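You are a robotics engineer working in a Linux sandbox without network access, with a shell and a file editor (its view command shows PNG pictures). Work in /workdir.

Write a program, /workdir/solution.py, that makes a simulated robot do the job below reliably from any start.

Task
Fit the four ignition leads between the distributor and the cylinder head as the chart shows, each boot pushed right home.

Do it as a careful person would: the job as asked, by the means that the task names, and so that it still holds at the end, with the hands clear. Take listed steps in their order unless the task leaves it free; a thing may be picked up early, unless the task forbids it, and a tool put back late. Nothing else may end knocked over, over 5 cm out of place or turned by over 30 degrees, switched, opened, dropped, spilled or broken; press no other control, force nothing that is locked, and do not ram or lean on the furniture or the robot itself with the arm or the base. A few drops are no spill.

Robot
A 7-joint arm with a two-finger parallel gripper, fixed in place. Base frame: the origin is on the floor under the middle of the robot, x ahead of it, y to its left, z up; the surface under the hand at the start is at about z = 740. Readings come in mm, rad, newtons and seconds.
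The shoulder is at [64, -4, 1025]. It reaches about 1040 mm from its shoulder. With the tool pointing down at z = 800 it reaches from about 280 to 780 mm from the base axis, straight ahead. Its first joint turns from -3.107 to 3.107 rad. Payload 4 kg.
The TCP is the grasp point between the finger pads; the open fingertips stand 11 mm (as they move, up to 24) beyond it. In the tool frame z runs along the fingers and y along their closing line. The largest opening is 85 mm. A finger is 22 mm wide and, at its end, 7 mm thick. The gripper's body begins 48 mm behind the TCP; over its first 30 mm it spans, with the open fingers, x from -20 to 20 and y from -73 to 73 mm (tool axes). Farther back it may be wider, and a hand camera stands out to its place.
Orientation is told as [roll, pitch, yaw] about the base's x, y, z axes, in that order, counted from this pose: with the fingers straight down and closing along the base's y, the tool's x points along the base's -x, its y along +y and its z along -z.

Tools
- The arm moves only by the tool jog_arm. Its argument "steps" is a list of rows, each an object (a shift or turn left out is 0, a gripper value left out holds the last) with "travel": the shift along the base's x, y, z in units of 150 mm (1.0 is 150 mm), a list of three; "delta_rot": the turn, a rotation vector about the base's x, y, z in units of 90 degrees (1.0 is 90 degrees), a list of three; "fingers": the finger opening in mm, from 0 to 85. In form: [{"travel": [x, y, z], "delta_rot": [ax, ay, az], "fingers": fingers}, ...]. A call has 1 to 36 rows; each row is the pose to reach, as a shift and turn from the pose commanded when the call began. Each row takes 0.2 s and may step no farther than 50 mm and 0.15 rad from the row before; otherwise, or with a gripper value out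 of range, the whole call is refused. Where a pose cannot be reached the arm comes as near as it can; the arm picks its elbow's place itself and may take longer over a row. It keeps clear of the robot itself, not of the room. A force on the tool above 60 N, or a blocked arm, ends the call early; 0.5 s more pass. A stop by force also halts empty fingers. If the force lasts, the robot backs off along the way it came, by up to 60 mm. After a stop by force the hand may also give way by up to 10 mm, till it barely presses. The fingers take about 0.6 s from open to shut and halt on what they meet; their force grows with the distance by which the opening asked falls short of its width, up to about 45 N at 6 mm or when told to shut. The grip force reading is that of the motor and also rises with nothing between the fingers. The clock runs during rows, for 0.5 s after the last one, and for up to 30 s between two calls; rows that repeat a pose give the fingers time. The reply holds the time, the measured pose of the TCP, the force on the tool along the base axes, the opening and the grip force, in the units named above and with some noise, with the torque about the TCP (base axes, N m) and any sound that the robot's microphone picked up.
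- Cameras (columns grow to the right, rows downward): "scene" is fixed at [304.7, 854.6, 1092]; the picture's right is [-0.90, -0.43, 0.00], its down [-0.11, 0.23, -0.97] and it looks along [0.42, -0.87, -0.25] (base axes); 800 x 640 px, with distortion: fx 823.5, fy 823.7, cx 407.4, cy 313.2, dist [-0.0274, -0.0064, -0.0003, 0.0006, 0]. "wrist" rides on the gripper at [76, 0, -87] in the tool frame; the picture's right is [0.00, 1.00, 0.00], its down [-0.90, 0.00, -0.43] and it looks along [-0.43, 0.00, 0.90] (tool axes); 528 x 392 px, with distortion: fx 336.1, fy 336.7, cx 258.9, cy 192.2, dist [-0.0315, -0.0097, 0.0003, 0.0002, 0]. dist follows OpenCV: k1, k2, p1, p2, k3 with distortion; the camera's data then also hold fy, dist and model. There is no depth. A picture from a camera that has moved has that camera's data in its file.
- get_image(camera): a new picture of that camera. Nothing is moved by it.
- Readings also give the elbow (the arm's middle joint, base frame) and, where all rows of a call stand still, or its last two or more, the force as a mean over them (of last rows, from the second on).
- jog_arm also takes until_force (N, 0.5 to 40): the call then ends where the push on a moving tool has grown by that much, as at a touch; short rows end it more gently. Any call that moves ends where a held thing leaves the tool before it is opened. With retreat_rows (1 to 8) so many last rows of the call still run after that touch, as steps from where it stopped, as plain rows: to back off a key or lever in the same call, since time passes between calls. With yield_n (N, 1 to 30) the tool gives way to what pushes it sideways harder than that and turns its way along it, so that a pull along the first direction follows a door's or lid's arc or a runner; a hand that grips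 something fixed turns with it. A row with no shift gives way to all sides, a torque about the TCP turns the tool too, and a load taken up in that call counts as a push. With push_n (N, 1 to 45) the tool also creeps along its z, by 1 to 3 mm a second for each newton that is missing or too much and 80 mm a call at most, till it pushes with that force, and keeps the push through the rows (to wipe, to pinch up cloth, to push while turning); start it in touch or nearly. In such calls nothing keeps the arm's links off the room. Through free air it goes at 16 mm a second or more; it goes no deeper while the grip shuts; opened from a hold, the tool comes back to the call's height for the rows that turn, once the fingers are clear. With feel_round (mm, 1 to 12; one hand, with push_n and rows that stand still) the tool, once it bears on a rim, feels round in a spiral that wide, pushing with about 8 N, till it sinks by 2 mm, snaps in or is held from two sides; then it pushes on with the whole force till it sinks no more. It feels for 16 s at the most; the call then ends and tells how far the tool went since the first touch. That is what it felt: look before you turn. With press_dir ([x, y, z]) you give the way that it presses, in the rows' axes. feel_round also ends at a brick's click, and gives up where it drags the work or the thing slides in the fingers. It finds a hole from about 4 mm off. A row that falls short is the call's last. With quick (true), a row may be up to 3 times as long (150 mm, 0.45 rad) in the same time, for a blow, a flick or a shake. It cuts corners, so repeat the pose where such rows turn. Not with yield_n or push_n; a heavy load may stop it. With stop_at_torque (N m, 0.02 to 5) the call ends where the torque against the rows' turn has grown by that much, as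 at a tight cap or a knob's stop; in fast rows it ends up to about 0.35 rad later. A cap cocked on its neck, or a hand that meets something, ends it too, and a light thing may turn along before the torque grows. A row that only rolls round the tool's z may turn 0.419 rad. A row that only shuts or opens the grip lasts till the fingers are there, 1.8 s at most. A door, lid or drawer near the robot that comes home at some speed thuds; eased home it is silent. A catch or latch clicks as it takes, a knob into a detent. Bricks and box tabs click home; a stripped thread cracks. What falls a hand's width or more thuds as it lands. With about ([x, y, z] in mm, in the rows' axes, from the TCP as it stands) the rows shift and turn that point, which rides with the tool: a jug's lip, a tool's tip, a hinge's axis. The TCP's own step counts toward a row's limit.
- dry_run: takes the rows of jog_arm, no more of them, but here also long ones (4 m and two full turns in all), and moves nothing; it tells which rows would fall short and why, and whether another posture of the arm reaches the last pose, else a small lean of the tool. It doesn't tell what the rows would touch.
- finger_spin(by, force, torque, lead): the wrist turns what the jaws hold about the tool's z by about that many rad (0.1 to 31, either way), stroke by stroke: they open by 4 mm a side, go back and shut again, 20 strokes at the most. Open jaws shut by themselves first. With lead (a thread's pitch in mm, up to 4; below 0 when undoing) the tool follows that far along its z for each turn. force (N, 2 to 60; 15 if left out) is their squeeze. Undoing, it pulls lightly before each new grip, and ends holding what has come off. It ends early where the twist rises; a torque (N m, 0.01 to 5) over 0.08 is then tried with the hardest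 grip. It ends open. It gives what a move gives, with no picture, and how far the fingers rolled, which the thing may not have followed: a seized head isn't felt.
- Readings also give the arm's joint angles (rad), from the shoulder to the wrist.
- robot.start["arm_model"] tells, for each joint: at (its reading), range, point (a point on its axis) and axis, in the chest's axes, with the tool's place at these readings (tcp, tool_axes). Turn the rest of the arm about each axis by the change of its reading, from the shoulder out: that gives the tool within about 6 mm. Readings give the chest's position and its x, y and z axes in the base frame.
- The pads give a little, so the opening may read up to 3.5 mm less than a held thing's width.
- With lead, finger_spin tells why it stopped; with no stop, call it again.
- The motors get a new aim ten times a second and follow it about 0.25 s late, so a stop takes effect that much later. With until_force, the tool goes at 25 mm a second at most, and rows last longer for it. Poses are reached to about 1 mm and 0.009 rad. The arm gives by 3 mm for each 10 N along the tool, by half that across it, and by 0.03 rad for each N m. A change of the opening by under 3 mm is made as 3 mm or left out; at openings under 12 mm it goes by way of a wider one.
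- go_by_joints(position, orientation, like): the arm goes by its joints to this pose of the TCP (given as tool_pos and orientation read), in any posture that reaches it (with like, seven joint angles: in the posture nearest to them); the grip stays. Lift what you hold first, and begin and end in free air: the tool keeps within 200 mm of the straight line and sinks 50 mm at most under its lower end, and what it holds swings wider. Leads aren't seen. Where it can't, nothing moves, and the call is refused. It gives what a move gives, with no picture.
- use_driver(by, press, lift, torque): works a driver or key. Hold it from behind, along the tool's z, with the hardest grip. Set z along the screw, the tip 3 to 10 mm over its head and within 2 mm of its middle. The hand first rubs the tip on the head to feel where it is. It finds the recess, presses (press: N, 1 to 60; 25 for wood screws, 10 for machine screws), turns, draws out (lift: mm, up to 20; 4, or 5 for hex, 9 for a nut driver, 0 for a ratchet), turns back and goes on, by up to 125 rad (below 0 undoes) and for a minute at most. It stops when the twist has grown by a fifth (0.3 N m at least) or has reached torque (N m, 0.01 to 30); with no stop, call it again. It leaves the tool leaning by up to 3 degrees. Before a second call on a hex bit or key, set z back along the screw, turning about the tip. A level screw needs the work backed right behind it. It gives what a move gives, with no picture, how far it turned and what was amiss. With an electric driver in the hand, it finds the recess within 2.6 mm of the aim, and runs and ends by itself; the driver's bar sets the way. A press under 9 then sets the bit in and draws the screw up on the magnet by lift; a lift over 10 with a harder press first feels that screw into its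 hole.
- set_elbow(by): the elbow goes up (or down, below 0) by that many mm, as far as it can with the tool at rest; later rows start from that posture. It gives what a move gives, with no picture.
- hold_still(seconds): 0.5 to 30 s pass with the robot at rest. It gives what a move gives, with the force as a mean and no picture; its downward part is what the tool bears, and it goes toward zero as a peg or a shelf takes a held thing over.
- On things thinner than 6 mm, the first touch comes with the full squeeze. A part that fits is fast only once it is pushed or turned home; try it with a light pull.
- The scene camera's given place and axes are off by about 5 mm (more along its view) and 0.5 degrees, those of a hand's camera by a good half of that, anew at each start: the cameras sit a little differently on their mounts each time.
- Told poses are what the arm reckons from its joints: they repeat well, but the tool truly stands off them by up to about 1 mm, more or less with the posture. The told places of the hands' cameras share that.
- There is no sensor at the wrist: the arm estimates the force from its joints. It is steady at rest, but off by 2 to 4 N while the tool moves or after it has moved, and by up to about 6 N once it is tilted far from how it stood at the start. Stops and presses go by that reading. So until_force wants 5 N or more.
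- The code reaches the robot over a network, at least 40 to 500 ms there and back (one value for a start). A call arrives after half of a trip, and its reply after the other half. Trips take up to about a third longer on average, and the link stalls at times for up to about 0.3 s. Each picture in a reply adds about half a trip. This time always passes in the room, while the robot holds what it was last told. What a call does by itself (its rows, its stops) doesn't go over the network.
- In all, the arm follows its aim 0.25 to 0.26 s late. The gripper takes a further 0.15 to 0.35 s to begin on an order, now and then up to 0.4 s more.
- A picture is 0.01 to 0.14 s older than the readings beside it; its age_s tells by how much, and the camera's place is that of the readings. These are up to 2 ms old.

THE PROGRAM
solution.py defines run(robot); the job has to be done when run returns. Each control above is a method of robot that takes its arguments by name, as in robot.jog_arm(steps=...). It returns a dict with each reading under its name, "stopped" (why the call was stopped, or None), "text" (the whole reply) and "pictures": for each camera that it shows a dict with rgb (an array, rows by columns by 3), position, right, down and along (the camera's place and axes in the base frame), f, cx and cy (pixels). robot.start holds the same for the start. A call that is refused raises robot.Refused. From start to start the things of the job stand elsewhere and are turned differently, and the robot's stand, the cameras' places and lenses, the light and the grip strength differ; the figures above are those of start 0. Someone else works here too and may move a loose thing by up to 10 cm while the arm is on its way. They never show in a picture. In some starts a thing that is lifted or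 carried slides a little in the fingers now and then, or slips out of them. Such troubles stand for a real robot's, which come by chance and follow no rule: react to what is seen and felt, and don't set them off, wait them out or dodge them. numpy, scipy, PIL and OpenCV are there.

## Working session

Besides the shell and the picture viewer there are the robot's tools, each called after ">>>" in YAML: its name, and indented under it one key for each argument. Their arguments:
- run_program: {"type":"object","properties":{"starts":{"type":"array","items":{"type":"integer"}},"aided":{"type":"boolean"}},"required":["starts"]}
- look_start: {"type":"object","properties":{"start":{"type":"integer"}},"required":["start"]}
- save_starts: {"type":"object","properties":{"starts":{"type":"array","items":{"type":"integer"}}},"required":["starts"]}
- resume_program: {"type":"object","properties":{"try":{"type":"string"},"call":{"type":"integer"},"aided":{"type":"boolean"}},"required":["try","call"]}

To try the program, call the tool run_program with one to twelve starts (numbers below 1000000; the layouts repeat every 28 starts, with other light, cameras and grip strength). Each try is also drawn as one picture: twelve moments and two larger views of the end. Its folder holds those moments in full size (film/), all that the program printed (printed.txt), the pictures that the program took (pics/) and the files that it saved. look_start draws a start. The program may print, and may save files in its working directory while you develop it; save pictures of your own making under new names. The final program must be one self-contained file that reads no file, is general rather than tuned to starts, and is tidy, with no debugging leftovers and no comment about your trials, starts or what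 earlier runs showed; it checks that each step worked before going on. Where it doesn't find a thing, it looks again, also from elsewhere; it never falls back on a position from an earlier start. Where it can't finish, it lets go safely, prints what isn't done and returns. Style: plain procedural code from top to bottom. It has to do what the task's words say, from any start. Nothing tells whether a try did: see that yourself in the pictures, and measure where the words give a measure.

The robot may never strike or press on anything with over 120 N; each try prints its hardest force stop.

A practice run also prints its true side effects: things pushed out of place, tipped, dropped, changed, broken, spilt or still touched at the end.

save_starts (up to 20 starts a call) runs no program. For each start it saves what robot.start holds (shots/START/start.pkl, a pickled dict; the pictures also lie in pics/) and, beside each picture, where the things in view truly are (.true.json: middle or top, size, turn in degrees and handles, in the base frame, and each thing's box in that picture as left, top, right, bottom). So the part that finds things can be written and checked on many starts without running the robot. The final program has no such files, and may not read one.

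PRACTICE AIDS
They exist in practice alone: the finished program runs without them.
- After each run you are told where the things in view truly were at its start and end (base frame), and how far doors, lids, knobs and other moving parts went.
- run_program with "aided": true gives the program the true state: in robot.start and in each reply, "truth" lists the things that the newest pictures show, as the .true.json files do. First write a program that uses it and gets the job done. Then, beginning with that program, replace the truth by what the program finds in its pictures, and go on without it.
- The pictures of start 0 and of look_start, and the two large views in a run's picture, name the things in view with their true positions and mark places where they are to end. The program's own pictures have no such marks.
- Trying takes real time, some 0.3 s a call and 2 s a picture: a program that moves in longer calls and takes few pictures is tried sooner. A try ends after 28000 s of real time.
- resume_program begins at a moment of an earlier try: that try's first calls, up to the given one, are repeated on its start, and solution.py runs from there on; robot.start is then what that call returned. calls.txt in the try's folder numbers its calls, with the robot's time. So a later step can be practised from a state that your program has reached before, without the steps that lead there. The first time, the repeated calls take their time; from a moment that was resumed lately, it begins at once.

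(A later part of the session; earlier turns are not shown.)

```bash
cd /workdir && cat s/0head.py s/1see.py
```

```text
"""Fits four ignition leads between a distributor and a cylinder head, as the chart shows.

Lengths are in mm. A boot is known by its shoulder `at` and the direction `d` of its pin.
A pose is a pair: the place of the TCP and the tool's axes as the columns of a matrix.
"""
import cv2
import numpy as np
from scipy.optimize import least_squares, linear_sum_assignment
from scipy.spatial import ConvexHull
from scipy.spatial.transform import Rotation
import pickle, time  #D
np.set_printoptions(precision=2, suppress=True, linewidth=200)  #D

UP = np.array([0.0, 0.0, 1.0])
BENCH_Z = 740.0

# The robot.
FINGERS_DOWN = np.diag([-1.0, 1.0, -1.0])
LENS_AT = np.array([76.0, 0.0, -87.0])
LENS_AXES = np.array([[0.0, -0.903, -0.43], [1.0, 0.0, 0.0], [0.0, -0.43, 0.903]])
REST_POSTURE = np.array([0.0, -0.15, 0.0, 1.35, 0.0, 1.3, 0.0])
WIDE, AJAR, NARROW, SHUT = 85.0, 28.0, 21.0, 15.0
HOVER = 21.0

# A lead: its pin, the straight part of its boot, the whole boot, and the cable between the boots.
PIN, BODY, BOOT, CABLE = 14.0, 28.0, 40.0, 250.0

# The engine parts and what stands round them, from the bench under the distributor's middle.
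SOCKETS = {'A': (28, 28, 56.4), 'B': (28, -28, 56.4), 'C': (-28, -28, 56.4), 'D': (-28, 28, 56.4),
           '1': (129, 102, 62.4), '2': (129, 34, 62.4), '3': (129, -34, 62.4), '4': (129, -102, 62.4)}
BLOCKS = np.array([((-143, -1500, -80), (400, 1500, 0)), ((-50, -79, -9), (50, 79, 8)),
                   ((78, -160, -9), (174, 160, 8)), ((86, -131, 0), (166, 131, 62)),
                   ((72, -116, 0), (90, 116, 48)), ((284, -215, 0), (400, 215, 440)),
                   ((300, -1500, 0), (400, 1500, 260))], np.float32)
POSTS = [(0, 0, 55, 56)] + [(x, side * y, 9, 16) for x, y in ((-37, 66), (37, 66), (90, 147), (162, 147))
                            for side in (-1, 1)]

# The layers of a classified picture.
RUBBER, BRASS, BLUE, SHOWN = range(4)

# What is known at present: the last reply, the arm's model, the engine's place, the boots.
S = {}


def log(*a):  #D
    with open('log.txt', 'a') as f:  #D
        print('%3d %6.1f' % (S.get('calls', 0), S['reply']['clock']), *a, file=f)  #D
#D
#D
# ---------------------------------------------------------------- geometry

def unit(v):
    return v / np.linalg.norm(v, axis=-1, keepdims=True)


def length(v):
    return np.linalg.norm(v, axis=-1)


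def ramp(v, zero, one):
    return np.clip((v - zero) / (one - zero), 0, 1)


def wrap(degrees):
    return (degrees + 180) % 360 - 180


def bearing(v):
    return np.degrees(np.arctan2(v[..., 1], v[..., 0]))


def spin(degrees):
    c, s = np.cos(np.radians(degrees)), np.sin(np.radians(degrees))
    return np.array([[c, -s, 0], [s, c, 0], [0, 0, 1]])


def heading(degrees):
    return spin(degrees)[:, 0]


def turned(vector):
    return Rotation.from_rotvec(vector).as_matrix()


def turn_of(R):
    return Rotation.from_matrix(R).as_rotvec()


def turn_onto(a, b):
    """The shortest turn that takes direction a to direction b, as a rotation vector."""
    axis = np.cross(a, b)
    return axis / (length(axis) + 1e-12) * np.arctan2(length(axis), a @ b)


def across(d):
    """Two unit vectors square to the direction(s) d."""
    a = unit(np.cross(d, np.where(np.abs(d[..., 2:]) < 0.9, UP, [1.0, 0, 0])))
    return a, np.cross(d, a)


def on_bench(x, y, z=0.0):
    """A place told from the distributor's foot, in the base frame."""
    return S['origin'] + spin(S['yaw']) @ (x, y, z)


def on_side(point):
    """How far a point is to the left of the distributor."""
    return (point - S['origin']) @ heading(S['yaw'] + 90)


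def between(poses, step, turn):
    """The way through the poses, without the first, cut into steps no longer than `step` and `turn`."""
    rows = []
    for (pa, Ra), (pb, Rb) in zip(poses, poses[1:]):
        swing = turn_of(Rb @ Ra.T)
        n = int(max(1, np.ceil(length(pb - pa) / step), np.ceil(length(swing) / turn)))
        share = np.arange(1, n + 1)[:, None] / n
        rows += zip(pa + (pb - pa) * share, turned(swing * share) @ Ra)
    return rows


def stacked(poses):
    return np.array([p for p, _ in poses]), np.array([R for _, R in poses])


# ---------------------------------------------------------------- pictures

def project(view, P):
    d = P - view['position']
    z = np.maximum(d @ view['along'], 1.0)
    x, y = d @ view['right'] / z, d @ view['down'] / z
    k1, k2, p1, p2, k3 = view['dist']
    r2 = np.minimum(x * x + y * y, 1.5)
    g = 1 + r2 * (k1 + r2 * (k2 + r2 * k3))
    return np.stack([view['f'] * (x * g + 2 * p1 * x * y + p2 * (r2 + 2 * x * x)) + view['cx'],
                     view['fy'] * (y * g + p1 * (r2 + 2 * y * y) + 2 * p2 * x * y) + view['cy']], -1)


def sight_line(view, pixel):
    K = np.array([[view['f'], 0, view['cx']], [0, view['fy'], view['cy']], [0, 0, 1]])
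    x, y = cv2.undistortPoints(np.array([[pixel]], float), K, np.array(view['dist'], float)).ravel()
    return unit(x * view['right'] + y * view['down'] + view['along'])


def sample(image, pixels):
    """The image's values at any array of pixels; zero outside it."""
    flat = pixels.reshape(-1, 2).astype(np.float32)
    grid = np.concatenate([flat, np.zeros((-len(flat) % 1024, 2), np.float32)]).reshape(-1, 1024, 2)
    values = cv2.remap(image, grid, None, cv2.INTER_LINEAR, borderMode=cv2.BORDER_CONSTANT)
    return values.reshape((-1,) + image.shape[2:])[:len(flat)].reshape(pixels.shape[:-1] + image.shape[2:])


def remount(view, mount):
    """The view with its camera shifted and turned on its mount (camera axes; mm, mrad)."""
    A = np.stack([view['right'], view['down'], view['along']], 1)
    B = A @ turned(mount[3:] / 1000)
    return dict(view, position=view['position'] + A @ mount[:3], right=B[:, 0], down=B[:, 1], along=B[:, 2])


def classify(view, width):
    """Maps of how much each pixel looks like rubber, brass and cable, and of where the fingers hide nothing."""
    rgb = cv2.GaussianBlur(view['rgb'], (0, 0), 0.7)
    lens = remount(dict(view, position=LENS_AT, **dict(zip(('right', 'down', 'along'), LENS_AXES.T))), S['mount'])
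    shown = np.ones(rgb.shape[:2], np.uint8)
    for corners, _ in finger_parts(width):
        outline = project(lens, np.maximum(corners, (-99, -99, -62))).astype(np.int32)
        cv2.fillConvexPoly(shown, cv2.convexHull(outline), 0)
    shown = cv2.erode(shown, np.ones((5, 5), np.uint8))
    r, g, b = rgb.transpose(2, 0, 1)
    warm, hue = (r - b) / (r + b + 20), (g - b) / (np.abs(r - b) + 1)
    wood = (shown > 0) & (warm > 0.06) & (warm < 0.32) & (hue > 0.42) & (hue < 1.1) & (r > 60) & (r < 235)
    if wood.sum() > 2000:
        tone = np.median(rgb[wood], axis=0)
        rgb = rgb * (np.array([1.15, 1.0, 0.77]) * tone[1] / tone).astype(np.float32)
    r, g, b = rgb.transpose(2, 0, 1)
    warm, hue = (r - b) / (r + b + 10), (g - b) / (np.abs(r - b) + 1)
    dull = max(100, 0.65 * np.percentile(g, 70))
    rubber = ramp(warm, 0.15, 0.05) * ramp(warm, -0.27, -0.12) * ramp(rgb.max(2), 1.4 * dull, dull)
    brass = ramp(warm, 0.24, 0.40) * ramp(hue, 0.3, 0.42)
    blue = ramp(warm, -0.10, -0.28) * ramp(b - r, 12, 30)
    return (np.dstack([rubber, brass, blue, np.ones_like(blue)]) * shown[..., None]).astype(np.float32)


def cable_ridge(maps):
    """A map that is 1 along the middle of each cable and falls off to its sides, with the map of what is shown."""
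    inside = cv2.distanceTransform((maps[..., BLUE] > 0.4).astype(np.uint8), cv2.DIST_L2, 5)
    ridge = np.sqrt(inside / np.maximum(cv2.dilate(inside, np.ones((9, 9))), 1))
    ridge = 0.85 * cv2.GaussianBlur(ridge, (0, 0), 1.0) + 0.15 * cv2.GaussianBlur(ridge, (0, 0), 4.0)
    return np.dstack([ridge, maps[..., SHOWN]])


def as_view(picture):
    view = dict(picture, rgb=picture['rgb'].astype(np.float32))
    view.update({key: np.array(view[key], float) for key in ('position', 'right', 'down', 'along')})
    return view


def take_view(robot):
    """A classified picture from the wrist camera, once the arm has settled."""
    S['reply'] = robot.hold_still(seconds=0.5)
    reply = robot.get_image(camera='wrist')
    S['calls'] = S.get('calls', 0) + 2; S['truth'] = reply.get('truth'); S['npic'] = S.get('npic', 0) + 1  #D
    view = remount(as_view(reply['pictures']['wrist']), S['mount'])
    view['maps'] = classify(view, S['reply']['grip_width'])
    view['ridge'] = cable_ridge(view['maps'])
    view['n'] = S['npic']  #D
    pickle.dump({k: S.get(k) for k in ('reply', 'truth', 'mount', 'origin', 'yaw', 'sockets', 'plugged', 'home', 'misses', 'partner', 'boots', 'npic', 'arm')}, open('meta.pkl', 'ab'))  #D
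    return view


# ---------------------------------------------------------------- finding the sockets

def redness(rgb):
    return (rgb[..., 0] - rgb[..., 1]) / (rgb[..., 0] + rgb[..., 1] + 40)


def find_engine(view):
    """The best match of the eight sockets in a view: its score, the distributor's foot and the yaw."""
    xs, ys = np.arange(250.0, 1000), np.arange(-500.0, 500)
    X, Y = np.meshgrid(xs, ys, indexing='ij')
    r = np.hypot(*np.meshgrid(np.arange(-14, 15), np.arange(-14, 15)))
    rings = cv2.GaussianBlur((((r > 5.4) & (r < 9.4)) | (r > 12)).astype(np.float32), (0, 0), 1.0)[2:-2, 2:-2]
    match = {}
    for height in {s[2] for s in SOCKETS.values()}:
        top = sample(redness(view['rgb']), project(view, np.stack([X, Y, np.full_like(X, BENCH_Z + height)], -1)))
        likeness = np.clip(cv2.matchTemplate(top, rings, cv2.TM_CCOEFF_NORMED), 0, 1)
        match[height] = cv2.dilate(np.pad(likeness, 12), np.ones((3, 3)))
    best = (0, None, None)
    for yaw in np.arange(-45.0, 46):
        score = 0
        for s in SOCKETS.values():
            dx, dy, _ = np.rint(spin(yaw) @ s).astype(int)
            score = score + np.roll(match[s[2]], (-dx, -dy), (0, 1)) / len(SOCKETS)
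        i, j = np.unravel_index(np.argmax(score), score.shape)
        if score[i, j] > best[0]:
            best = (score[i, j], np.array([xs[i], ys[j], BENCH_Z]), yaw)
    return best


def centre_socket(view, guess, reach):
    """Where on its plane the socket near `guess` shows in a view, and how round it looks there."""
    image = np.dstack([np.sqrt(view['rgb']).mean(2), 12 * redness(view['rgb'])])
    angle = np.linspace(0, 2 * np.pi, 32, endpoint=False)
    for span, pitch, radii in ((reach, 0.5, np.arange(3, 14.1, 1.0)), (0.6, 0.1, np.arange(3, 7.6, 0.5))):
        shifts = np.arange(-span, span + 1e-6, pitch)
        centres = guess + np.array([(a, b, 0) for a in shifts for b in shifts])
        rings = np.stack([np.outer(radii, np.cos(angle)), np.outer(radii, np.sin(angle)),
                          np.outer(radii > 8, np.full(32, 0.7))], -1)
        slope = np.diff(sample(image, project(view, centres[:, None, None] + rings)), axis=1)
        even = (slope.mean(2) ** 2).sum((1, 2))
        k = np.argmax(even)
        guess = centres[k]
    return guess, even[k] / ((slope[k] ** 2).mean(1).sum() + 1e-6)


def calibrate(views, origin, yaw):
    """Fits the camera's mount and the sockets' places to the views; tells whether enough sockets agreed."""
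    local = np.array(list(SOCKETS.values()), float)
    on_head = np.array([name.isdigit() for name in SOCKETS])

    def places(x):
        return origin + x[6:9] + (local + np.outer(on_head, x[10:13])) @ spin(yaw + x[9]).T

    def misfit(x, seen):
        cameras, P = [remount(v, x[:6]) for v in views], places(x)
        errors = [(project(cameras[i], P[j]) - pixel) * mm / 0.4 for i, j, pixel, mm in seen]
        return np.concatenate(errors + [x[:3] / 3, x[3:6] / 5, [x[8] / 1.5], x[10:] / 3])

    x = np.zeros(13)
    for reach in (8.0, 2.5):
        seen = []
        for i, view in enumerate(remount(v, x[:6]) for v in views):
            for j, guess in enumerate(places(x)):
                centre, roundness = centre_socket(view, guess, reach)
                if roundness > 0.6:
                    seen.append((i, j, project(view, centre), length(centre - view['position']) / view['f']))
        x = least_squares(misfit, x, loss='soft_l1', args=(seen,)).x
    agreed = (length(misfit(x, seen)[:2 * len(seen)].reshape(-1, 2)) < 3).sum()
    log('calib', x, len(seen), agreed)  #D
    if agreed >= 16:
        S.update(mount=x[:6], origin=origin + (x[6], x[7], 0), yaw=yaw + x[9], sockets=dict(zip(SOCKETS, places(x))))
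    return agreed >= 16


# ---------------------------------------------------------------- reading the chart

def glyph_shape(mask):
    """A character's mask at a common size, as a vector for correlation."""
    x, y, w, h = cv2.boundingRect(mask.astype(np.uint8))
    square = cv2.getRectSubPix(mask.astype(np.float32), (h + 2, h + 2), (x + (w - 1) / 2, y + (h - 1) / 2))
    shape = cv2.GaussianBlur(cv2.resize(square, (24, 24), interpolation=cv2.INTER_AREA), (0, 0), 1.2).ravel()
    return unit(shape - shape.mean())


def name_glyphs(masks, characters):
    """Which of the characters each mask shows, and the worst likeness among them."""
    patterns = [cv2.putText(np.zeros((120, 120), np.uint8), c, (25, 95), cv2.FONT_HERSHEY_SIMPLEX, 3, 255, 13) > 127
                for c in characters]
    likeness = np.array([[glyph_shape(mask) @ glyph_shape(pattern) for pattern in patterns] for mask in masks])
    rows, columns = linear_sum_assignment(-likeness)
    return [characters[j] for j in columns], likeness[rows, columns].min()


def chart_in(view):
    """The cylinder that the chart's lines join to each letter; None if the view doesn't show it clearly."""
    z, y = np.mgrid[440:0:-1, 215:-215:-1]
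    sheet = sample(view['rgb'], project(view, S['origin'] + np.stack([0 * y + 290, y, z], -1) @ spin(S['yaw']).T))
    paper = cv2.dilate(sheet, np.ones((71, 71))) + 1
    r, g, b = (sheet / paper).transpose(2, 0, 1)
    count, label, stats, middles = cv2.connectedComponentsWithStats((g > 0.58).astype(np.uint8), connectivity=4)
    glyphs = sorted((i for i in range(1, count) if 12 < stats[i, 2] < 42 and 24 < stats[i, 3] < 42 and stats[i, 4] > 150
                     and (r - g)[cv2.dilate((label == i).astype(np.uint8), np.ones((9, 9))) > 0].mean() > 0.06),
                    key=lambda i: middles[i, 0])
    if len(glyphs) != 8:
        log('   glyphs', len(glyphs))  #D
        return None
    letters, letters_like = name_glyphs([label == i for i in glyphs[:4]], 'ABCD')
    digits, digits_like = name_glyphs([label == i for i in glyphs[4:]], '1234')
    places = stats[glyphs, :2] + stats[glyphs, 2:4] / 2
    blue = cv2.dilate((b - r > 0.12).astype(np.float32), np.ones((9, 9)))
    joined = np.array([[sample(blue, np.linspace(start + (35, 0), end - (35, 0), 40)).mean() for end in places[4:]]
                       for start in places[:4]])
    rows, columns = linear_sum_assignment(-joined)
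    log('   chart', letters, digits, columns, letters_like, digits_like, joined[rows, columns].min())  #D
    if min(letters_like, digits_like) < 0.45 or joined[rows, columns].min() < 0.75:
        return None
    return {letters[i]: digits[j] for i, j in zip(rows, columns)}


# ---------------------------------------------------------------- finding boots and cables

def boot_score(views, at, d, needed=2.0):
    """How well boots (rows of `at` and `d`) match the views, from 0 to 1; full marks take `needed` views."""
    spots = np.array([(s, t) for s in (-6, -16, -26) for t in (-4.5, 4.5)]
                     + [(-34, 0), (6, 0), (11, 0), (-44, 0), (-47, 0)]
                     + [(s, t) for s in (-5, -18, -32) for t in (-11.5, 11.5)])
    total = weight = 0
    for v in views:
        side = np.cross(d, unit(at - v['position']))
        sine = length(side)
        side = side / (sine[:, None] + 1e-9)
        m = sample(v['maps'], project(v, at[:, None] + spots[:, :1] * d[:, None] + spots[:, 1:] * side[:, None]))
        ends = (m[:, 7:9, BRASS].mean(1) + 0.15) * (m[:, 9:11, BLUE].mean(1) + 0.15) / 1.15 ** 2
        fit = m[:, :7, RUBBER].mean(1) ** 2 * np.sqrt(ends) * (1 - 0.6 * m[:, 11:, RUBBER].mean(1))
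        w = ramp(m[:, :11, SHOWN].mean(1), 0.8, 1.0) * ramp(sine, 0.25, 0.55) * in_sight(v, (at - 15 * d).mean(0))
        total, weight = total + w * fit, weight + w
    return total / np.maximum(weight, needed)


def boot_outline(view, at, d):
    """Points on a boot's outline in a view: their places, outward directions and what lies inside."""
    back = unit(view['position'] - at)
    n = unit(np.cross(d, back))
    near, ahead = np.cross(n, d), np.cross(back, n)
    toward = d @ back > 0
    points = []
    for side in (-n, n):
        points += [(at + s * d + np.interp(s, (-BOOT, -BODY), (4.4, 7.7)) * side, side, RUBBER)
                   for s in np.arange(-37, -1, 3.0)]
        points += [(at + s * d + 4.2 * side, side, BRASS) for s in (5, 8, 11)]
    ends = [(at, 4.2 if toward else 7.7, ahead, RUBBER), (at - BOOT * d, 4.4 if toward else 3.0, -ahead, RUBBER),
            (at + (PIN - 1.5) * d + 1.4 * ahead, -2.8 if toward else 2.8, ahead, BRASS)]
    for centre, radius, outward, kind in ends:
        points += [(centre + t * n + radius * np.sqrt(1 - (t / radius) ** 2) * near, outward, kind)
                   for t in (-2, -0.7, 0.7, 2)]
    return [np.array(column) for column in zip(*points)]


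def rough_edges(view, P, N, kind, span):
    """How far outside the outline's points their kind of stuff ends in a view, and how clearly."""
    offsets = np.arange(-span - 1, span + 1.01, 0.25)
    m = sample(view['maps'], project(view, P[:, None] + offsets[:, None] * N[:, None]))
    line = m[np.arange(len(P)), :, kind]
    drop = line[:, :-8] - line[:, 8:]
    top = drop.max(1, keepdims=True)
    peak = np.abs(np.arange(drop.shape[1]) - drop.argmax(1)[:, None]) <= 8
    w = np.clip(drop - 0.6 * top, 0, None) * peak + 1e-9
    return w @ offsets[4:-4] / w.sum(1), ramp(top[:, 0], 0.25, 0.7) * (m[..., SHOWN].min(1) > 0.9)


def fine_edges(view, P, N):
    """How far outside the outline's points the colour is half way from inside to outside, and how clearly."""
    reach = 2.2 * length(P.mean(0) - view['position']) / view['f']
    gap = np.zeros(len(P))
    for _ in range(3):
        offsets = gap[:, None] + np.linspace(-reach, reach, 13)
        line = sample(view['rgb'], project(view, P[:, None] + offsets[..., None] * N[:, None]))
        inner, outer = line[:, :2].mean(1, keepdims=True), line[:, -2:].mean(1, keepdims=True)
        contrast = length(inner - outer)
        inside = np.clip(((line - outer) * (inner - outer)).sum(2) / (contrast ** 2 + 1e-6), 0, 1)
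        gap = gap + (inside.mean(1) - 0.5) * 2 * reach
    return gap, ramp(contrast[:, 0], 10, 45) * (np.abs(gap) < 1.5)


def fit_boot(views, at, d, doubt=(30.0, 1.0), spans=(3.5, 2.5, 1.5, 1.5)):
    """Fits a boot's outline to the edges in the views; `doubt` (mm, rad) is how far off the guess may be."""
    at0, d0 = at, d
    views = [v for v in views if length(np.cross(d, unit(at - v['position']))) > 0.35 and in_sight(v, at - 15 * d)]
    for span in spans if views else ():
        a, b = across(d)
        rows, gaps, weights = [], [], []
        for v in views:
            P, N, kind = boot_outline(v, at, d)
            gap, clear = rough_edges(v, P, N, kind, span)
            if span < 2:
                gap, sharp = fine_edges(v, P, N)
                clear = clear * sharp
            s = (P - at) @ d
            rows.append(np.column_stack([N, s * (N @ a), s * (N @ b), kind == RUBBER, kind == BRASS]))
            gaps.append(gap)
            weights.append(clear * np.where(kind == BRASS, 0.6, 1) * 200 / max(length(at - v['position']), 150))
        A, y, w = np.concatenate(rows), np.concatenate(gaps), np.concatenate(weights)
        prior = np.diag(1 / np.array([doubt[0]] * 3 + [doubt[1]] * 2 + [0.4, 0.4]))
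        pull = prior @ np.r_[at0 - at, (d0 - d) @ a, (d0 - d) @ b, 0, 0]
        x = np.zeros(7)
        for tolerance in (3.0, 1.0, 0.6, 0.5):
            k = w / np.sqrt(1 + ((A @ x - y) / tolerance) ** 2)
            x = np.linalg.lstsq(np.vstack([A * k[:, None], prior]), np.r_[y * k, pull], rcond=None)[0]
        at, d = at + x[:3], unit(d + x[3] * a + x[4] * b)
    sunk = BENCH_Z + 6.5 - at[2]
    return at + sunk * (0 < sunk < 5) * UP, d


def outline_match(view, at, d):
    """The share of a boot's outline that lies on clear edges in a view."""
    gap, clear = rough_edges(view, *boot_outline(view, at, d), 2.5)
    log('   match %.2f' % (clear * (np.abs(gap) < 2)).mean())  #D
    return (clear * (np.abs(gap) < 2)).mean()


def find_pins(views):
    """Places where brass next to rubber shows in more than one view."""
    pins = []
    for v in views:
        brass = cv2.morphologyEx((v['maps'][..., BRASS] > 0.5).astype(np.uint8), cv2.MORPH_CLOSE, np.ones((3, 3)))
        rubber = cv2.morphologyEx((v['maps'][..., RUBBER] > 0.5).astype(np.uint8), cv2.MORPH_OPEN, np.ones((5, 5)))
        _, label, stats, middles = cv2.connectedComponentsWithStats(brass)
        for i in np.unique(label[cv2.dilate(rubber, np.ones((9, 9))) > 0]):
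            if i == 0 or not 8 < stats[i, cv2.CC_STAT_AREA] < 2000:
                continue
            P = v['position'] + np.arange(80, 750, 2.5)[:, None] * sight_line(v, middles[i])
            P = P[(P[:, 2] > BENCH_Z - 80) & (P[:, 2] < BENCH_Z + 200) & (solid_gap(P) > -6)]
            if len(P) < 3:
                continue
            agree = sum(sample(u['maps'], project(u, P))[:, BRASS] for u in views if u is not v)
            agree = np.convolve(agree, [1 / 3] * 3, 'same')
            for _ in range(2):
                j = np.argmax(agree)
                if agree[j] > 0.4 and all(length(P[j] - pin) > 3 for pin in pins):
                    pins.append(P[j])
                agree[max(j - 6, 0):j + 7] = 0
    return pins


def all_directions():
    k = np.arange(700) + 0.5
    z = 1 - 2 * k / len(k)
    return np.stack([np.sqrt(1 - z * z) * np.cos(k * 2.39996), np.sqrt(1 - z * z) * np.sin(k * 2.39996), z], 1)


def best_boot(views, at, d, least):
    """The best of many guesses at a loose boot, fitted to the views; None if it scores under `least`."""
    score = boot_score(views, at, d)
    j = np.argmax(score)
    if score[j] < least:
        return None
    at, d = fit_boot(views, at[j], d[j], (10.0, 0.5))
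    return {'at': at, 'd': d, 'socket': None, 'mate': None, 'score': boot_score(views, at[None], d[None])[0]}


def find_boots(views):
    """The loose boots whose pins the views show, best first; one may be listed twice."""
    directions = all_directions()
    found = [best_boot(views, pin - 7.5 * directions, directions, 0.3) for pin in find_pins(views)]
    return sorted([b for b in found if b and b['score'] > 0.45], key=lambda b: -b['score'])


def is_new(boot, boots):
    return all(length(middle(boot) - middle(b)) > 11 for b in boots)


def middle(boot):
    return boot['at'] - 15 * boot['d']


def tail(boot):
    return boot['at'] - BOOT * boot['d']


def both_ends(boot):
    return [boot, boot['mate']] if boot['mate'] else [boot]


def trace_cable(views, boot, others, homing):
    """Follows the cable from a boot's tail through space, drawn toward the others' tails if `homing`.

    Gives the cable's points as far as it is seen, and its ways to other boots as (cost, points, boot, other).
    """
    step = 5.0
    bends = np.array([(0, 0)] + [(r * np.cos(a + r * 9), r * np.sin(a + r * 9))
                                 for r, n in ((0.1, 6), (0.22, 8), (0.4, 10)) for a in np.arange(n) * 2 * np.pi / n])
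    paths, heads, cost, seen = tail(boot)[None, None], -boot['d'][None], np.zeros(1), np.ones((1, 1))
    links = []
    for n in range(1, int((CABLE + 20) / step)):
        a, b = across(heads)
        h = unit(heads[:, None] + bends[:, :1] * a[:, None] + bends[:, 1:] * b[:, None])
        P = paths[:, -1:] + step * h
        m = np.array([sample(v['ridge'], project(v, P)) * in_sight(v, P[0, 0]) for v in views])
        good = ((m[..., 0] * m[..., 1]).sum(0) + 0.25) / (m[..., 1].sum(0) + 0.5)
        total = (cost[:, None] + 1 - good + 1.5 * (bends ** 2).sum(1)
                 + 0.3 * ramp(P[..., 2], BENCH_Z + 2, BENCH_Z - 2)).ravel()
        astray = np.min([length(P - tail(o)) for o in others], 0).ravel() + n * step - CABLE if homing else 0
        order = np.argsort(total + 0.3 * np.maximum(astray, 0))[:2500]
        cell = np.floor(np.concatenate([P / 1.5, h / 0.2], 2).reshape(-1, 6)[order]) @ (997 ** 0.5) ** np.arange(6)
        order = order[np.sort(np.unique(cell, return_index=True)[1])[:250]]
        parent = order // len(bends)
        paths = np.concatenate([paths[parent], P.reshape(-1, 1, 3)[order]], 1)
        seen = np.concatenate([seen[parent], good.reshape(-1, 1)[order]], 1)
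        heads, cost = h.reshape(-1, 3)[order], total[order]
        for other in others if n * step > CABLE - 25 else ():
            there = np.flatnonzero((length(paths[:, -1] - tail(other)) < 5) & (heads @ other['d'] > 0.6))
            if len(there) and cost[there[0]] / n < 0.5:
                links.append(((cost[there[0]] + 0.1 * abs(n * step - CABLE)) / n, paths[there[0]], boot, other))
    return paths[0][:np.argmax(np.cumsum(seen[0] - 0.55)) + 1], links


def boot_at_end(views, cable):
    """The boot at the end of a cable that was followed all the way, even with its pin hidden; or None."""
    if length(np.diff(cable, axis=0)).sum() < CABLE - 30:
        return None
    directions = all_directions()
    directions = directions[directions @ unit(cable[-3] - cable[-7]) > 0.5]
    at = (cable[-6:, None] + BOOT * directions).reshape(-1, 3)
    return best_boot(views, at, np.tile(directions, (6, 1)), 0.03)


def bareness(views, name):
    """How bright the views are where a socket's boot would be, against its surroundings; under a half with a boot."""
    socket, offsets, shares = S['sockets'][name], np.arange(-16, 17), [0.5]
    for v in views:
        side = unit(np.cross(UP, v['position'] - socket))
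        pixels = project(v, socket + np.arange(0, BODY, 2)[:, None, None] * UP + offsets[:, None] * side)
        r, _, b = sample(v['rgb'], pixels).transpose(2, 0, 1)
        seen = (sample(v['maps'], pixels)[..., SHOWN] > 0.99) & (b < r + 10)
        if seen.any():
            shares += list(r[seen & (np.abs(offsets) <= 5)] / (np.percentile(r[seen], 80) + 1))
    S.setdefault('fill', {})[name] = round(float(np.mean(shares)), 2)  #D
    return np.mean(shares)


def standing_height(view, name):
    """How far the boot in a socket stands proud of it, by where its cable begins in a close view."""
    heights = np.arange(-3, 14, 0.25)
    near = unit((view['position'] - S['sockets'][name]) * (1, 1, 0))
    seated = S['sockets'][name] + (BOOT - 0.5) * UP + 2.7 * near + np.outer((-1, 0, 1), np.cross(UP, near))
    m = sample(view['maps'], project(view, seated + heights[:, None, None] * UP)).mean(1)
    return heights[np.argmax(np.cumsum(m[:, RUBBER] - m[:, BLUE]))]


def join(boot, other, cable):
    boot.update(mate=other, cable=cable)
    other.update(mate=boot, cable=cable[::-1])


def read_bench(views):
    """All boots in the views, loose or in a socket, each with its cable and the boot at its other end."""
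    boots = [{'at': S['sockets'][name] + height * UP, 'd': -UP, 'socket': name, 'mate': None}
             for name, height in S['plugged'].items()]
    for boot in find_boots(views):
        if is_new(boot, boots):
            boots.append(boot)
    for homing in (False, True):
        single, links = [b for b in boots if b['mate'] is None], []
        for boot in single:
            others = [b for b in single if b is not boot and length(tail(b) - tail(boot)) < CABLE]
            if others or not homing:
                cable, ways = trace_cable(views, boot, others, homing)
                boot.setdefault('cable', cable)
                links += ways
        for cost, cable, boot, other in sorted(links, key=lambda link: link[0]):
            if boot['mate'] is None and other['mate'] is None:
                join(boot, other, cable)
                boot['link'] = other['link'] = cost + homing  #D
        for boot in single:
            if homing or boot['mate'] or S['partner'].get(boot['socket']) in S['plugged']:
                continue
            other = boot_at_end(views, boot['cable'])
            if other and (other['score'] > 0.2 or boot['socket']) and is_new(other, boots):
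                join(boot, other, boot['cable'][:np.argmin(length(boot['cable'] - tail(other))) + 1])
                boots.append(other)
    return boots
```

```bash
cd /workdir && cat w/o.py && cat w/pc.py && cat s/2model.py s/3move.py
```

```text
import json,sys,glob,os
exec(compile(''.join(open(f).read() for f in sorted(glob.glob('/workdir/s/[0-9]*.py'))),'/workdir/solution.py','exec'))
def log(*a): print(*a)
def load(f):
    f=f[:-4] if f.endswith('.png') else f
    c=json.load(open(f+'.json'))
    for k in ('position','right','down','along','dist'): c[k]=np.array(c[k],float)
    c['rgb']=cv2.imread(f+'.png')[:,:,::-1].astype(np.float32)
    return c
def prep(v,width):
    v=remount(v,S['mount']); v['maps']=classify(v,width); v['ridge']=cable_ridge(v['maps']); return v
class Run:
    def __init__(s,name):
        s.dir=glob.glob('/workdir/runs/'+name)[0]; s.meta=[None]
        with open(s.dir+'/meta.pkl','rb') as f:
            while 1:
                try: s.meta.append(pickle.load(f))
                except EOFError: break
        s.files=sorted(glob.glob(s.dir+'/pics/*_wrist.png'),key=lambda f:int(os.path.basename(f).split('_')[0]))
    def state(s,n):
        S.update(s.meta[n]); S.setdefault('hands',{})
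        if 'fitted' in s.meta[n]: S.update(plugged=dict.fromkeys(S['fitted'],0),home=set(S['fitted']),misses=[],partner=dict(zip('ABCD1342','1342ABCD')))
    def view(s,n):
        s.state(n); v=prep(load(s.files[n]),S['reply']['grip_width']); v['n']=n; return v
def draw(v,boots=(),k=1.2,maps=False):
    im=(v['maps'][...,:3]*255).astype(np.uint8) if maps else v['rgb'].astype(np.uint8)
    im=cv2.resize(im,None,fx=k,fy=k,interpolation=cv2.INTER_CUBIC)
    for i,b in enumerate(boots):
        for u in (project(v,boot_outline(v,b['at'],b['d'])[0])+.5)*k:
            if np.abs(u).max()<5000: cv2.circle(im,tuple(int(a) for a in u),0 if k<2 else 1,(0,255,0),-1)
        if 'cable' in b:
            cv2.polylines(im,[((project(v,b['cable'])+.5)*k).astype(np.int32)],False,[(255,255,0),(255,0,255),(255,255,255),(255,128,0)][i%4],1)
            u=(project(v,b['at'])+.5)*k
            if np.abs(u).max()<5000: cv2.putText(im,str(i),(int(u[0])+8,int(u[1])),0,.5,(0,255,0),1)
    cv2.putText(im,str(v.get('n','')),(4,16),0,.6,(255,255,0),2)
    return im[:,:,::-1]
def grid(ims,cols,out='/workdir/w/a.png'):
    ims=list(ims)
    while len(ims)%cols: ims.append(np.zeros_like(ims[0]))
    cv2.imwrite(out,np.vstack([np.hstack(ims[k:k+cols]) for k in range(0,len(ims),cols)]))
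# pc.py run:call[,call..] ... : pictures taken at get_image calls (scene ones cropped round the engine)
exec(open('/workdir/w/o.py').read())
ims=[]
for a in sys.argv[1:]:
    run,cs=a.split(':'); r=Run(run); r.state(8)
    calls=[int(l.split()[0]) for l in open(r.dir+'/calls.txt') if 'get_image' in l]
    fs=sorted(glob.glob(r.dir+'/pics/*.png'),key=lambda f:int(os.path.basename(f).split('_')[0]))[2:]
    for c in cs.split(','):
        i=int(np.argmin(np.abs(np.array(calls)-int(c)))); v=load(fs[i]); im=v['rgb'].astype(np.uint8)[:,:,::-1]
        if 'scene' in fs[i]:
            u=project(v,on_bench(70,0,100)); w=int(400*v['f']/length(v['position']-on_bench(70,0,100)))
            im=cv2.getRectSubPix(np.ascontiguousarray(im),(w,int(w*.75)),tuple(u))
        im=cv2.resize(im,(512,384),interpolation=cv2.INTER_CUBIC); cv2.putText(im,'%s %d'%(run,calls[i]),(4,16),0,.5,(0,255,255),1); ims.append(im)
grid(ims,3)
# ---------------------------------------------------------------- the hand and the room round it

def finger_parts(width):
    """The fingers as convex slabs in the tool frame: their corners and the spacing of test points on them."""
    h = width / 2
    tip = np.sqrt(57.5 ** 2 - (h - 5.5) ** 2) - 33.4
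    swing = np.arcsin(37 / 57.5) - np.arcsin((h - 5.5) / 57.5) - 0.12
    ky, kz = 30.6 + 31.7 * np.cos(swing), -83.5 + 31.7 * np.sin(swing)
    outlines = [(11, [(h, tip), (h + 7, tip), (h, tip - 37), (h + 7, tip - 37)], 6),
                (9, [(h + 7, tip - 15), (h + 12, tip - 18), (h + 7, tip - 37), (h + 19, tip - 37)], 9),
                (14, [(h + 3, tip - 37), (h + 19, tip - 38), (h + 3, tip - 55), (h + 34, tip - 50)], 10),
                (20, [(h + 2, tip - 39), (h + 14, tip - 39), (7, -78), (20, -78)], 14),
                (12, [(h + 20, tip - 54), (h + 31, tip - 48), (ky - 20, kz - 14), (ky + 8, kz)], 14)]
    return [(np.array([(x, side * y, z) for x in (-half, half) for y, z in outline], float), pitch)
            for half, outline, pitch in outlines for side in (-1, 1)]


def box(lo, hi):
    return np.array([(x, y, z) for x in (lo[0], hi[0]) for z in (lo[2], hi[2]) for y in (lo[1], hi[1])], float)


def hand_model(width):
    """The hand at an opening: points on it, the room that each should keep, and the planes of its convex parts."""
    if width not in S['hands']:
        lens = box((-14, -13, -28), (14, 13, -1)) @ LENS_AXES.T + LENS_AT
        parts = finger_parts(width) + [
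            (box((-30, -37, -105), (30, 37, -66)), 20), (box((-38, -38, -150), (38, 38, -105)), 26),
            (box((-60, -20, -122), (-36, 20, -86)), 14), (lens, 14), (box((36, -8, -122), (80, 8, -100)), 16),
            (box((36, -45, -160), (76, 45, -126)), 20), (box((-42, -42, -350), (42, 42, -150)), 42)]
        points = []
        for corners, pitch in parts:
            c = corners.reshape(2, 2, 2, 3)
            counts = [int(np.ceil(length(np.diff(c, axis=k)).max() / pitch)) + 1 for k in range(3)]
            u = np.stack(np.meshgrid(*[np.linspace(0, 1, n) for n in counts], indexing='ij'), -1).reshape(-1, 3)
            u = u[((u == 0) | (u == 1)).any(1)]
            w = np.stack([1 - u, u], -1)
            points.append(np.einsum('ni,nj,nk,ijkx->nx', w[:, 0], w[:, 1], w[:, 2], c))
        points = np.concatenate(points)
        jaws = box((-11, -width / 2, -13), (11, width / 2, 24))
        planes = [np.unique(ConvexHull(c).equations.round(5), axis=0) for c in [c for c, _ in parts] + [jaws]]
        S['hands'][width] = points, 0.6 + 0.05 * (24 - points[:, 2]), planes
    return S['hands'][width]


def solid_gap(P):
    """The distance of points from the bench, the chart, the distributor and the head."""
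    x, y, z = np.moveaxis(((P - S['origin']) @ spin(S['yaw'])).astype(np.float32), -1, 0).copy()
    gap = np.inf
    for lo, hi in BLOCKS:
        flat = np.maximum(np.maximum(lo[0] - x, x - hi[0]), np.maximum(lo[1] - y, y - hi[1]))
        gap = np.minimum(gap, np.maximum(flat, np.maximum(lo[2] - z, z - hi[2])))
    for px, py, radius, height in POSTS:
        gap = np.minimum(gap, np.maximum(np.sqrt((x - px) ** 2 + (y - py) ** 2) - radius, np.maximum(-9 - z, z - height)))
    return gap


def in_sight(view, point):
    """Whether no engine part stands between the camera and the point."""
    return solid_gap(point + np.arange(12, 150, 8.0)[:, None] * unit(view['position'] - point)).min() > -3


def hand_room(p, R, width):
    """For each pose, the room that the hand has to spare from solid things."""
    points, margin, _ = hand_model(width)
    return (solid_gap(p[:, None] + points @ R.transpose(0, 2, 1)) - margin).min(1)


def clutter(boots, without=()):
    """Balls (x, y, z, radius, cost of touching) that cover the boots and their cables, but for some boots' own."""
    balls = [np.zeros((0, 5))]
    for boot in boots:
        if any(boot is b for b in without):
            continue
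        cost = 6.0 if boot['socket'] else 1.5
        balls.append([(*(boot['at'] + s * boot['d']), radius, cost)
                      for s, radius in ((9, 4), (-4, 8), (-11, 8), (-18, 8), (-25, 8), (-34, 6))])
        if not any(boot['mate'] is b for b in without):
            cable = boot['cable']
            cost = np.where(solid_gap(cable) < 12, 1.0, 0.25) * (1 if boot['mate'] is None else 0.5)
            balls.append(np.column_stack([cable, np.full(len(cable), 3.0), cost]))
    return np.concatenate(balls)


def touch_cost(p, R, width, balls, jaws=True):
    """For each pose, the cost of the balls that the hand touches, or has between its jaws."""
    local = (balls[:, :3] - p[:, None]) @ R
    near = (np.abs(local[..., 0] - 20) < 100) & (np.abs(local[..., 1]) < width / 2 + 60) & (local[..., 2] < 45)
    points = local[near]
    planes = hand_model(width)[2]
    gap = np.full(near.shape, 99.0)
    gap[near] = np.min([(part[:, :3] @ points.T + part[:, 3:]).max(0) for part in planes[:None if jaws else -1]], 0)
    return ramp(gap - balls[:, 3], 4, -2) ** 2 @ balls[:, 4]


# ---------------------------------------------------------------- the arm's model

def read_arm(start):
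    arm = {key: np.array(value, float) for key, value in start['arm_model'].items()}
    arm['axis'] = unit(arm['axis'])
    arm['tool_axes'] = Rotation.from_matrix(arm['tool_axes'].T).as_matrix()
    arm['chest'] = np.array(start['chest position'], float)
    arm['cross'] = np.cross(np.eye(3), arm['axis'][:, None])
    return arm


def arm_poses(Q):
    """For rows of joint angles: the TCP, the tool's axes, the Jacobian (m, rad) and the joints' places."""
    arm = S['arm']
    R, shift = np.tile(np.eye(3), (len(Q), 1, 1)), arm['chest']
    axes, joints = np.empty((2, len(Q), 7, 3))
    for j, (axis, point, K) in enumerate(zip(arm['axis'], arm['point'], arm['cross'])):
        axes[:, j], joints[:, j] = R @ axis, R @ point + shift
        angle = (Q[:, j] - arm['at'][j])[:, None, None]
        R = R @ (np.eye(3) + np.sin(angle) * K + (1 - np.cos(angle)) * (K @ K))
        shift = joints[:, j] - R @ point
    p = R @ arm['tcp'] + shift
    J = np.concatenate([np.cross(axes, p[:, None] - joints) / 1000, axes], 2).transpose(0, 2, 1)
    return p, R @ arm['tool_axes'], J, joints


def solve_arm(Q, p, R, rounds):
    """Moves postures toward poses by the least joint motion; gives them and whether each arrived."""
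    for _ in range(rounds):
        now, axes, J, _ = arm_poses(Q)
        error = np.concatenate([(p - now) / 1000, turn_of(R @ axes.transpose(0, 2, 1))], 1)
        Jt = J.transpose(0, 2, 1)
        change = (Jt @ np.linalg.solve(J @ Jt + 1e-4 * np.eye(6), error[..., None]))[..., 0]
        change /= np.maximum(1, np.abs(change).max(1, keepdims=True) / 0.5)
        Q = np.clip(Q + change, *S['arm']['range'].T)
    return Q, length(error) < 0.005


def seed_postures(p):
    """Postures to start from for a TCP at p: the elbow up or to a side, the wrist either way round."""
    return np.array([(np.radians(bearing(p)) + 0.5 * elbow, 0.4, elbow, 1.5, roll, bend, twist)
                     for elbow in (-1.2, -0.5, 0.0, 0.5, 1.2)
                     for roll, bend in ((0, 1), (0, -0.8), (1.5, 0.8), (-1.5, 0.8))
                     for twist in (-1.8, 0.0, 1.8)])


def posture_cost(Q):
    """The cost of postures that near a joint's end, put the elbow low or behind, or the forearm near something."""
    lo, hi = S['arm']['range'].T
    joints = arm_poses(Q)[3]
    forearm = joints[:, 3:4] + np.linspace(0, 1, 6)[:, None] * (joints[:, 5:6] - joints[:, 3:4])
    return (8 * (ramp(np.minimum(Q - lo, hi - Q), 0.3, 0) ** 3).sum(1)
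            + 3 * ramp(Q[:, 1], -0.15, -0.3) + 3 * ramp(Q[:, 3], 0.7, 0.2) ** 2
            + 3 * ramp(joints[:, 3, 2], BENCH_Z + 380, BENCH_Z + 200) + 20 * ramp(solid_gap(forearm).min(1), 95, 70))


def way_cost(poses):
    """The best posture to start a way through the poses from, and its cost."""
    Q, arrived = solve_arm(seed_postures(poses[0][0]), *poses[0], 20)
    starts = Q = Q[arrived]
    cost = np.zeros(len(Q))
    for p, R in between(poses, 45, 0.25):
        if not len(Q):
            break
        before = Q
        Q, arrived = solve_arm(Q, p, R, 3)
        strain = 3 * ramp(np.abs(Q - before).max(1), 0.35, 0.8) + 0.7 * ramp(np.abs(Q[:, 5]), 0.4, 0.1)
        cost = np.maximum(cost, posture_cost(Q) + strain)
        keep = arrived & (cost < 6)
        starts, Q, cost = starts[keep], Q[keep], cost[keep]
    if not len(Q):
        return None, np.inf
    cost = cost + 0.03 * length(starts - REST_POSTURE)
    return starts[np.argmin(cost)], cost.min()


def wrist_from_shoulder(p, R):
    arm = S['arm']
    return p - R[..., 2] * length(arm['tcp'] - arm['point'][5]) - arm['chest'] - arm['point'][1]


def within_reach(p, R):
    """For each pose, whether the wrist is neither too near the shoulder nor too far from it."""
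    span = length(wrist_from_shoulder(p, R))
    return (span > 280) & (span < 722)


def drawn_in(p, R):
    """The pose, shifted toward the robot at its own height if it would stretch the arm."""
    wrist = wrist_from_shoulder(p, R)
    excess = length(wrist[:2]) - np.sqrt(670 ** 2 - wrist[2] ** 2)
    return p - max(excess, 0) * heading(bearing(wrist)), R


# ---------------------------------------------------------------- moving

def pose_now():
    reply = S['reply']
    return np.array(reply['tool_pos'], float), Rotation.from_euler('xyz', reply['orientation']).as_matrix() @ FINGERS_DOWN


def posture_now():
    return np.array(S['reply']['joint angles'], float)


def force_now():
    return np.array(S['reply']['ft_force'], float)


def jog(robot, steps, **options):
    S['reply'] = robot.jog_arm(steps=steps, **options)
    S['snaps'] += 'snap' in (S['reply'].get('heard') or '')
    S['stops'] += bool(S['reply']['stopped'])
    S['calls'] = S.get('calls', 0) + 1  #D
    if S['reply']['stopped'] or S['reply'].get('heard'): log('   jog:', S['reply']['stopped'], S['reply'].get('heard'), force_now())  #D
    return S['reply']


def set_fingers(robot, width):
    if abs(S['reply']['grip_width'] - width) > 3:
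        jog(robot, [{'fingers': float(width)}])


def move(robot, poses, step=30.0, turn=0.13, **options):
    """Takes the tool through the poses; tells whether it arrived."""
    p0, R0 = pose_now()
    rows = between([(p0, R0)] + list(poses), step, turn)
    for first in range(0, len(rows), 36):
        part = rows[first:first + 36]
        steps = [{'travel': ((p - p0) / 150).tolist(), 'delta_rot': (turn_of(R @ R0.T) / (np.pi / 2)).tolist()}
                 for p, R in part]
        if jog(robot, steps, **options)['stopped']:
            return False
        p0, R0 = part[-1]
    p, R = pose_now()
    if length(p - p0) > 2 or length(turn_of(R @ R0.T)) > 0.03: log('   short', p - p0, turn_of(R @ R0.T), posture_now())  #D
    return length(p - p0) < 4 and length(turn_of(R @ R0.T)) < 0.05


def nudge(robot, shift):
    """Shifts the pose that the arm aims at, wherever the tool is held back; gives the reply."""
    rows = int(np.ceil(length(shift) / 8 + 0.01))
    return jog(robot, [{'travel': (shift * min(k / rows, 1) / 150).tolist()} for k in range(1, rows + 2)])


def raised(q, height):
    """The posture with the hand lifted by `height` and drawn in a little."""
    p, R, _, _ = arm_poses(q[None])
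    return solve_arm(q[None], p + height * (UP - 0.4 * heading(bearing(p[0]))), R, 6)[0][0]


def route_cost(route, width, balls):
    """The cost of what the hand would come near, going by the joints through the postures; infinite if it strikes."""
    Q = np.concatenate([np.linspace(a, b, int(np.abs(b - a).max() / 0.06) + 2) for a, b in zip(route, route[1:])])
    p, R, _, _ = arm_poses(Q)
    room, touch = hand_room(p, R, width), touch_cost(p, R, width, balls + (0, 0, 0, 10, 0))
    wanted = min(25, room[0] - 1, room[-1] - 1)
    if room.min() < min(8, wanted - 2):
        return np.inf
    return max(0, wanted - room.min()) + max(0, touch.max() - max(touch[0], touch[-1]))


def go_to(robot, q):
    """Goes to a posture by the joints, or else takes the tool along the same way; tells whether it arrived."""
    p, R, _, _ = arm_poses(np.linspace(posture_now(), q, 7)[1:])
    angles = Rotation.from_matrix(R[-1] @ FINGERS_DOWN).as_euler('xyz')
    try:
        S['reply'] = robot.go_by_joints(position=p[-1].tolist(), orientation=angles.tolist(), like=q.tolist())
        S['calls'] = S.get('calls', 0) + 1  #D
    except robot.Refused:
        log('   refused', posture_now(), q)  #D
        return move(robot, zip(p, R))
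    if np.abs(posture_now() - q).max() > 0.1 or S['reply']['stopped']: log('   gbj off', posture_now(), q, S['reply']['stopped'])  #D
    return not S['reply']['stopped']


def best_route(start, goal):
    """The postures through which the empty hand meets least; None if it would strike something."""
    routes = [[start, goal]] + [[start, raised(start, h), raised(goal, h), goal] for h in (60, 140)]
    upright = [np.r_[q[0] / 2, 0.0, q[2] / 2, 0.9, q[4:]] for q in (start, (start + goal) / 2, goal)]
    for through in ([REST_POSTURE], upright[1:2], upright[::2]):
        routes += [[start] + through + [goal], routes[2][:2] + through + routes[2][2:]]
    width = WIDE if S['reply']['grip_width'] > AJAR + 5 else AJAR
    balls, costs = clutter(S['boots']), []
    for route in routes:
        costs.append(route_cost(route, width, balls))
        if costs[-1] == 0:
            break
    if len(costs) > 1: log('   routes', np.array(costs))  #D
    return routes[np.argmin(costs)] if np.isfinite(costs).any() else None


def travel(robot, goal):
    """Takes the empty hand to a posture, clear of everything; tells whether it arrived."""
    route = best_route(posture_now(), goal)
    return bool(route) and all(go_to(robot, q) for a, b in zip(route, route[1:]) for q in leg_stops(a, b))


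def leg_stops(a, b):
    """Postures from a to b, so close together that the tool goes nearly straight between them."""
    p = arm_poses(np.linspace(a, b, 9))[0]
    if length(p - np.linspace(p[0], p[-1], 9)).max() < 120 and p[:, 2].min() > min(p[0, 2], p[-1, 2]) - 35:
        return [b]
    return leg_stops(a, (a + b) / 2) + leg_stops((a + b) / 2, b)


def eye_postures(eye, target, near, rolls):
    """Postures that look from `eye` at `target`, the camera rolled by some of `rolls`, and their costs."""
    along = unit(target - eye)
    right = unit(np.cross(along, heading(S['yaw']) + 0.5 * UP))
    camera = np.stack([right, np.cross(along, right), along], 1)
    R = Rotation.from_matrix([camera @ spin(roll) @ LENS_AXES.T for roll in rolls]).as_matrix()
    p = eye - R @ LENS_AT
    balls = clutter(S['boots']) + (0, 0, 0, 12, 0)
    free = within_reach(p, R) & (hand_room(p, R, WIDE) > 15) & (touch_cost(p, R, WIDE, balls) == 0)
    if not free.any():
        return np.zeros((0, 7)), np.zeros(0)
    seeds = np.repeat([near, REST_POSTURE], free.sum(), 0)
    Q, arrived = solve_arm(seeds, np.tile(p[free], (2, 1)), np.tile(R[free], (2, 1, 1)), 20)
    cost = posture_cost(Q) + 0.4 * length(Q - near) + 0.2 * length(Q - REST_POSTURE)
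    return Q[arrived], cost[arrived]


def look(robot, eye, target, rolls=(-30, -15, 0, 15, 30)):
    """A view of `target` from `eye`, or from as near there as the arm gets; None if it can't."""
    for share in (0, 0.1, 0.2, 0.3, 0.45):
        Q, cost = eye_postures(eye + share * (np.array([430, 0, BENCH_Z + 400]) - eye), target, posture_now(), rolls)
        if len(Q) and travel(robot, Q[np.argmin(cost)]):
            if share: log('   eye drawn in', share)  #D
            return take_view(robot)
    log('   no view', eye, target)  #D
    return None
```

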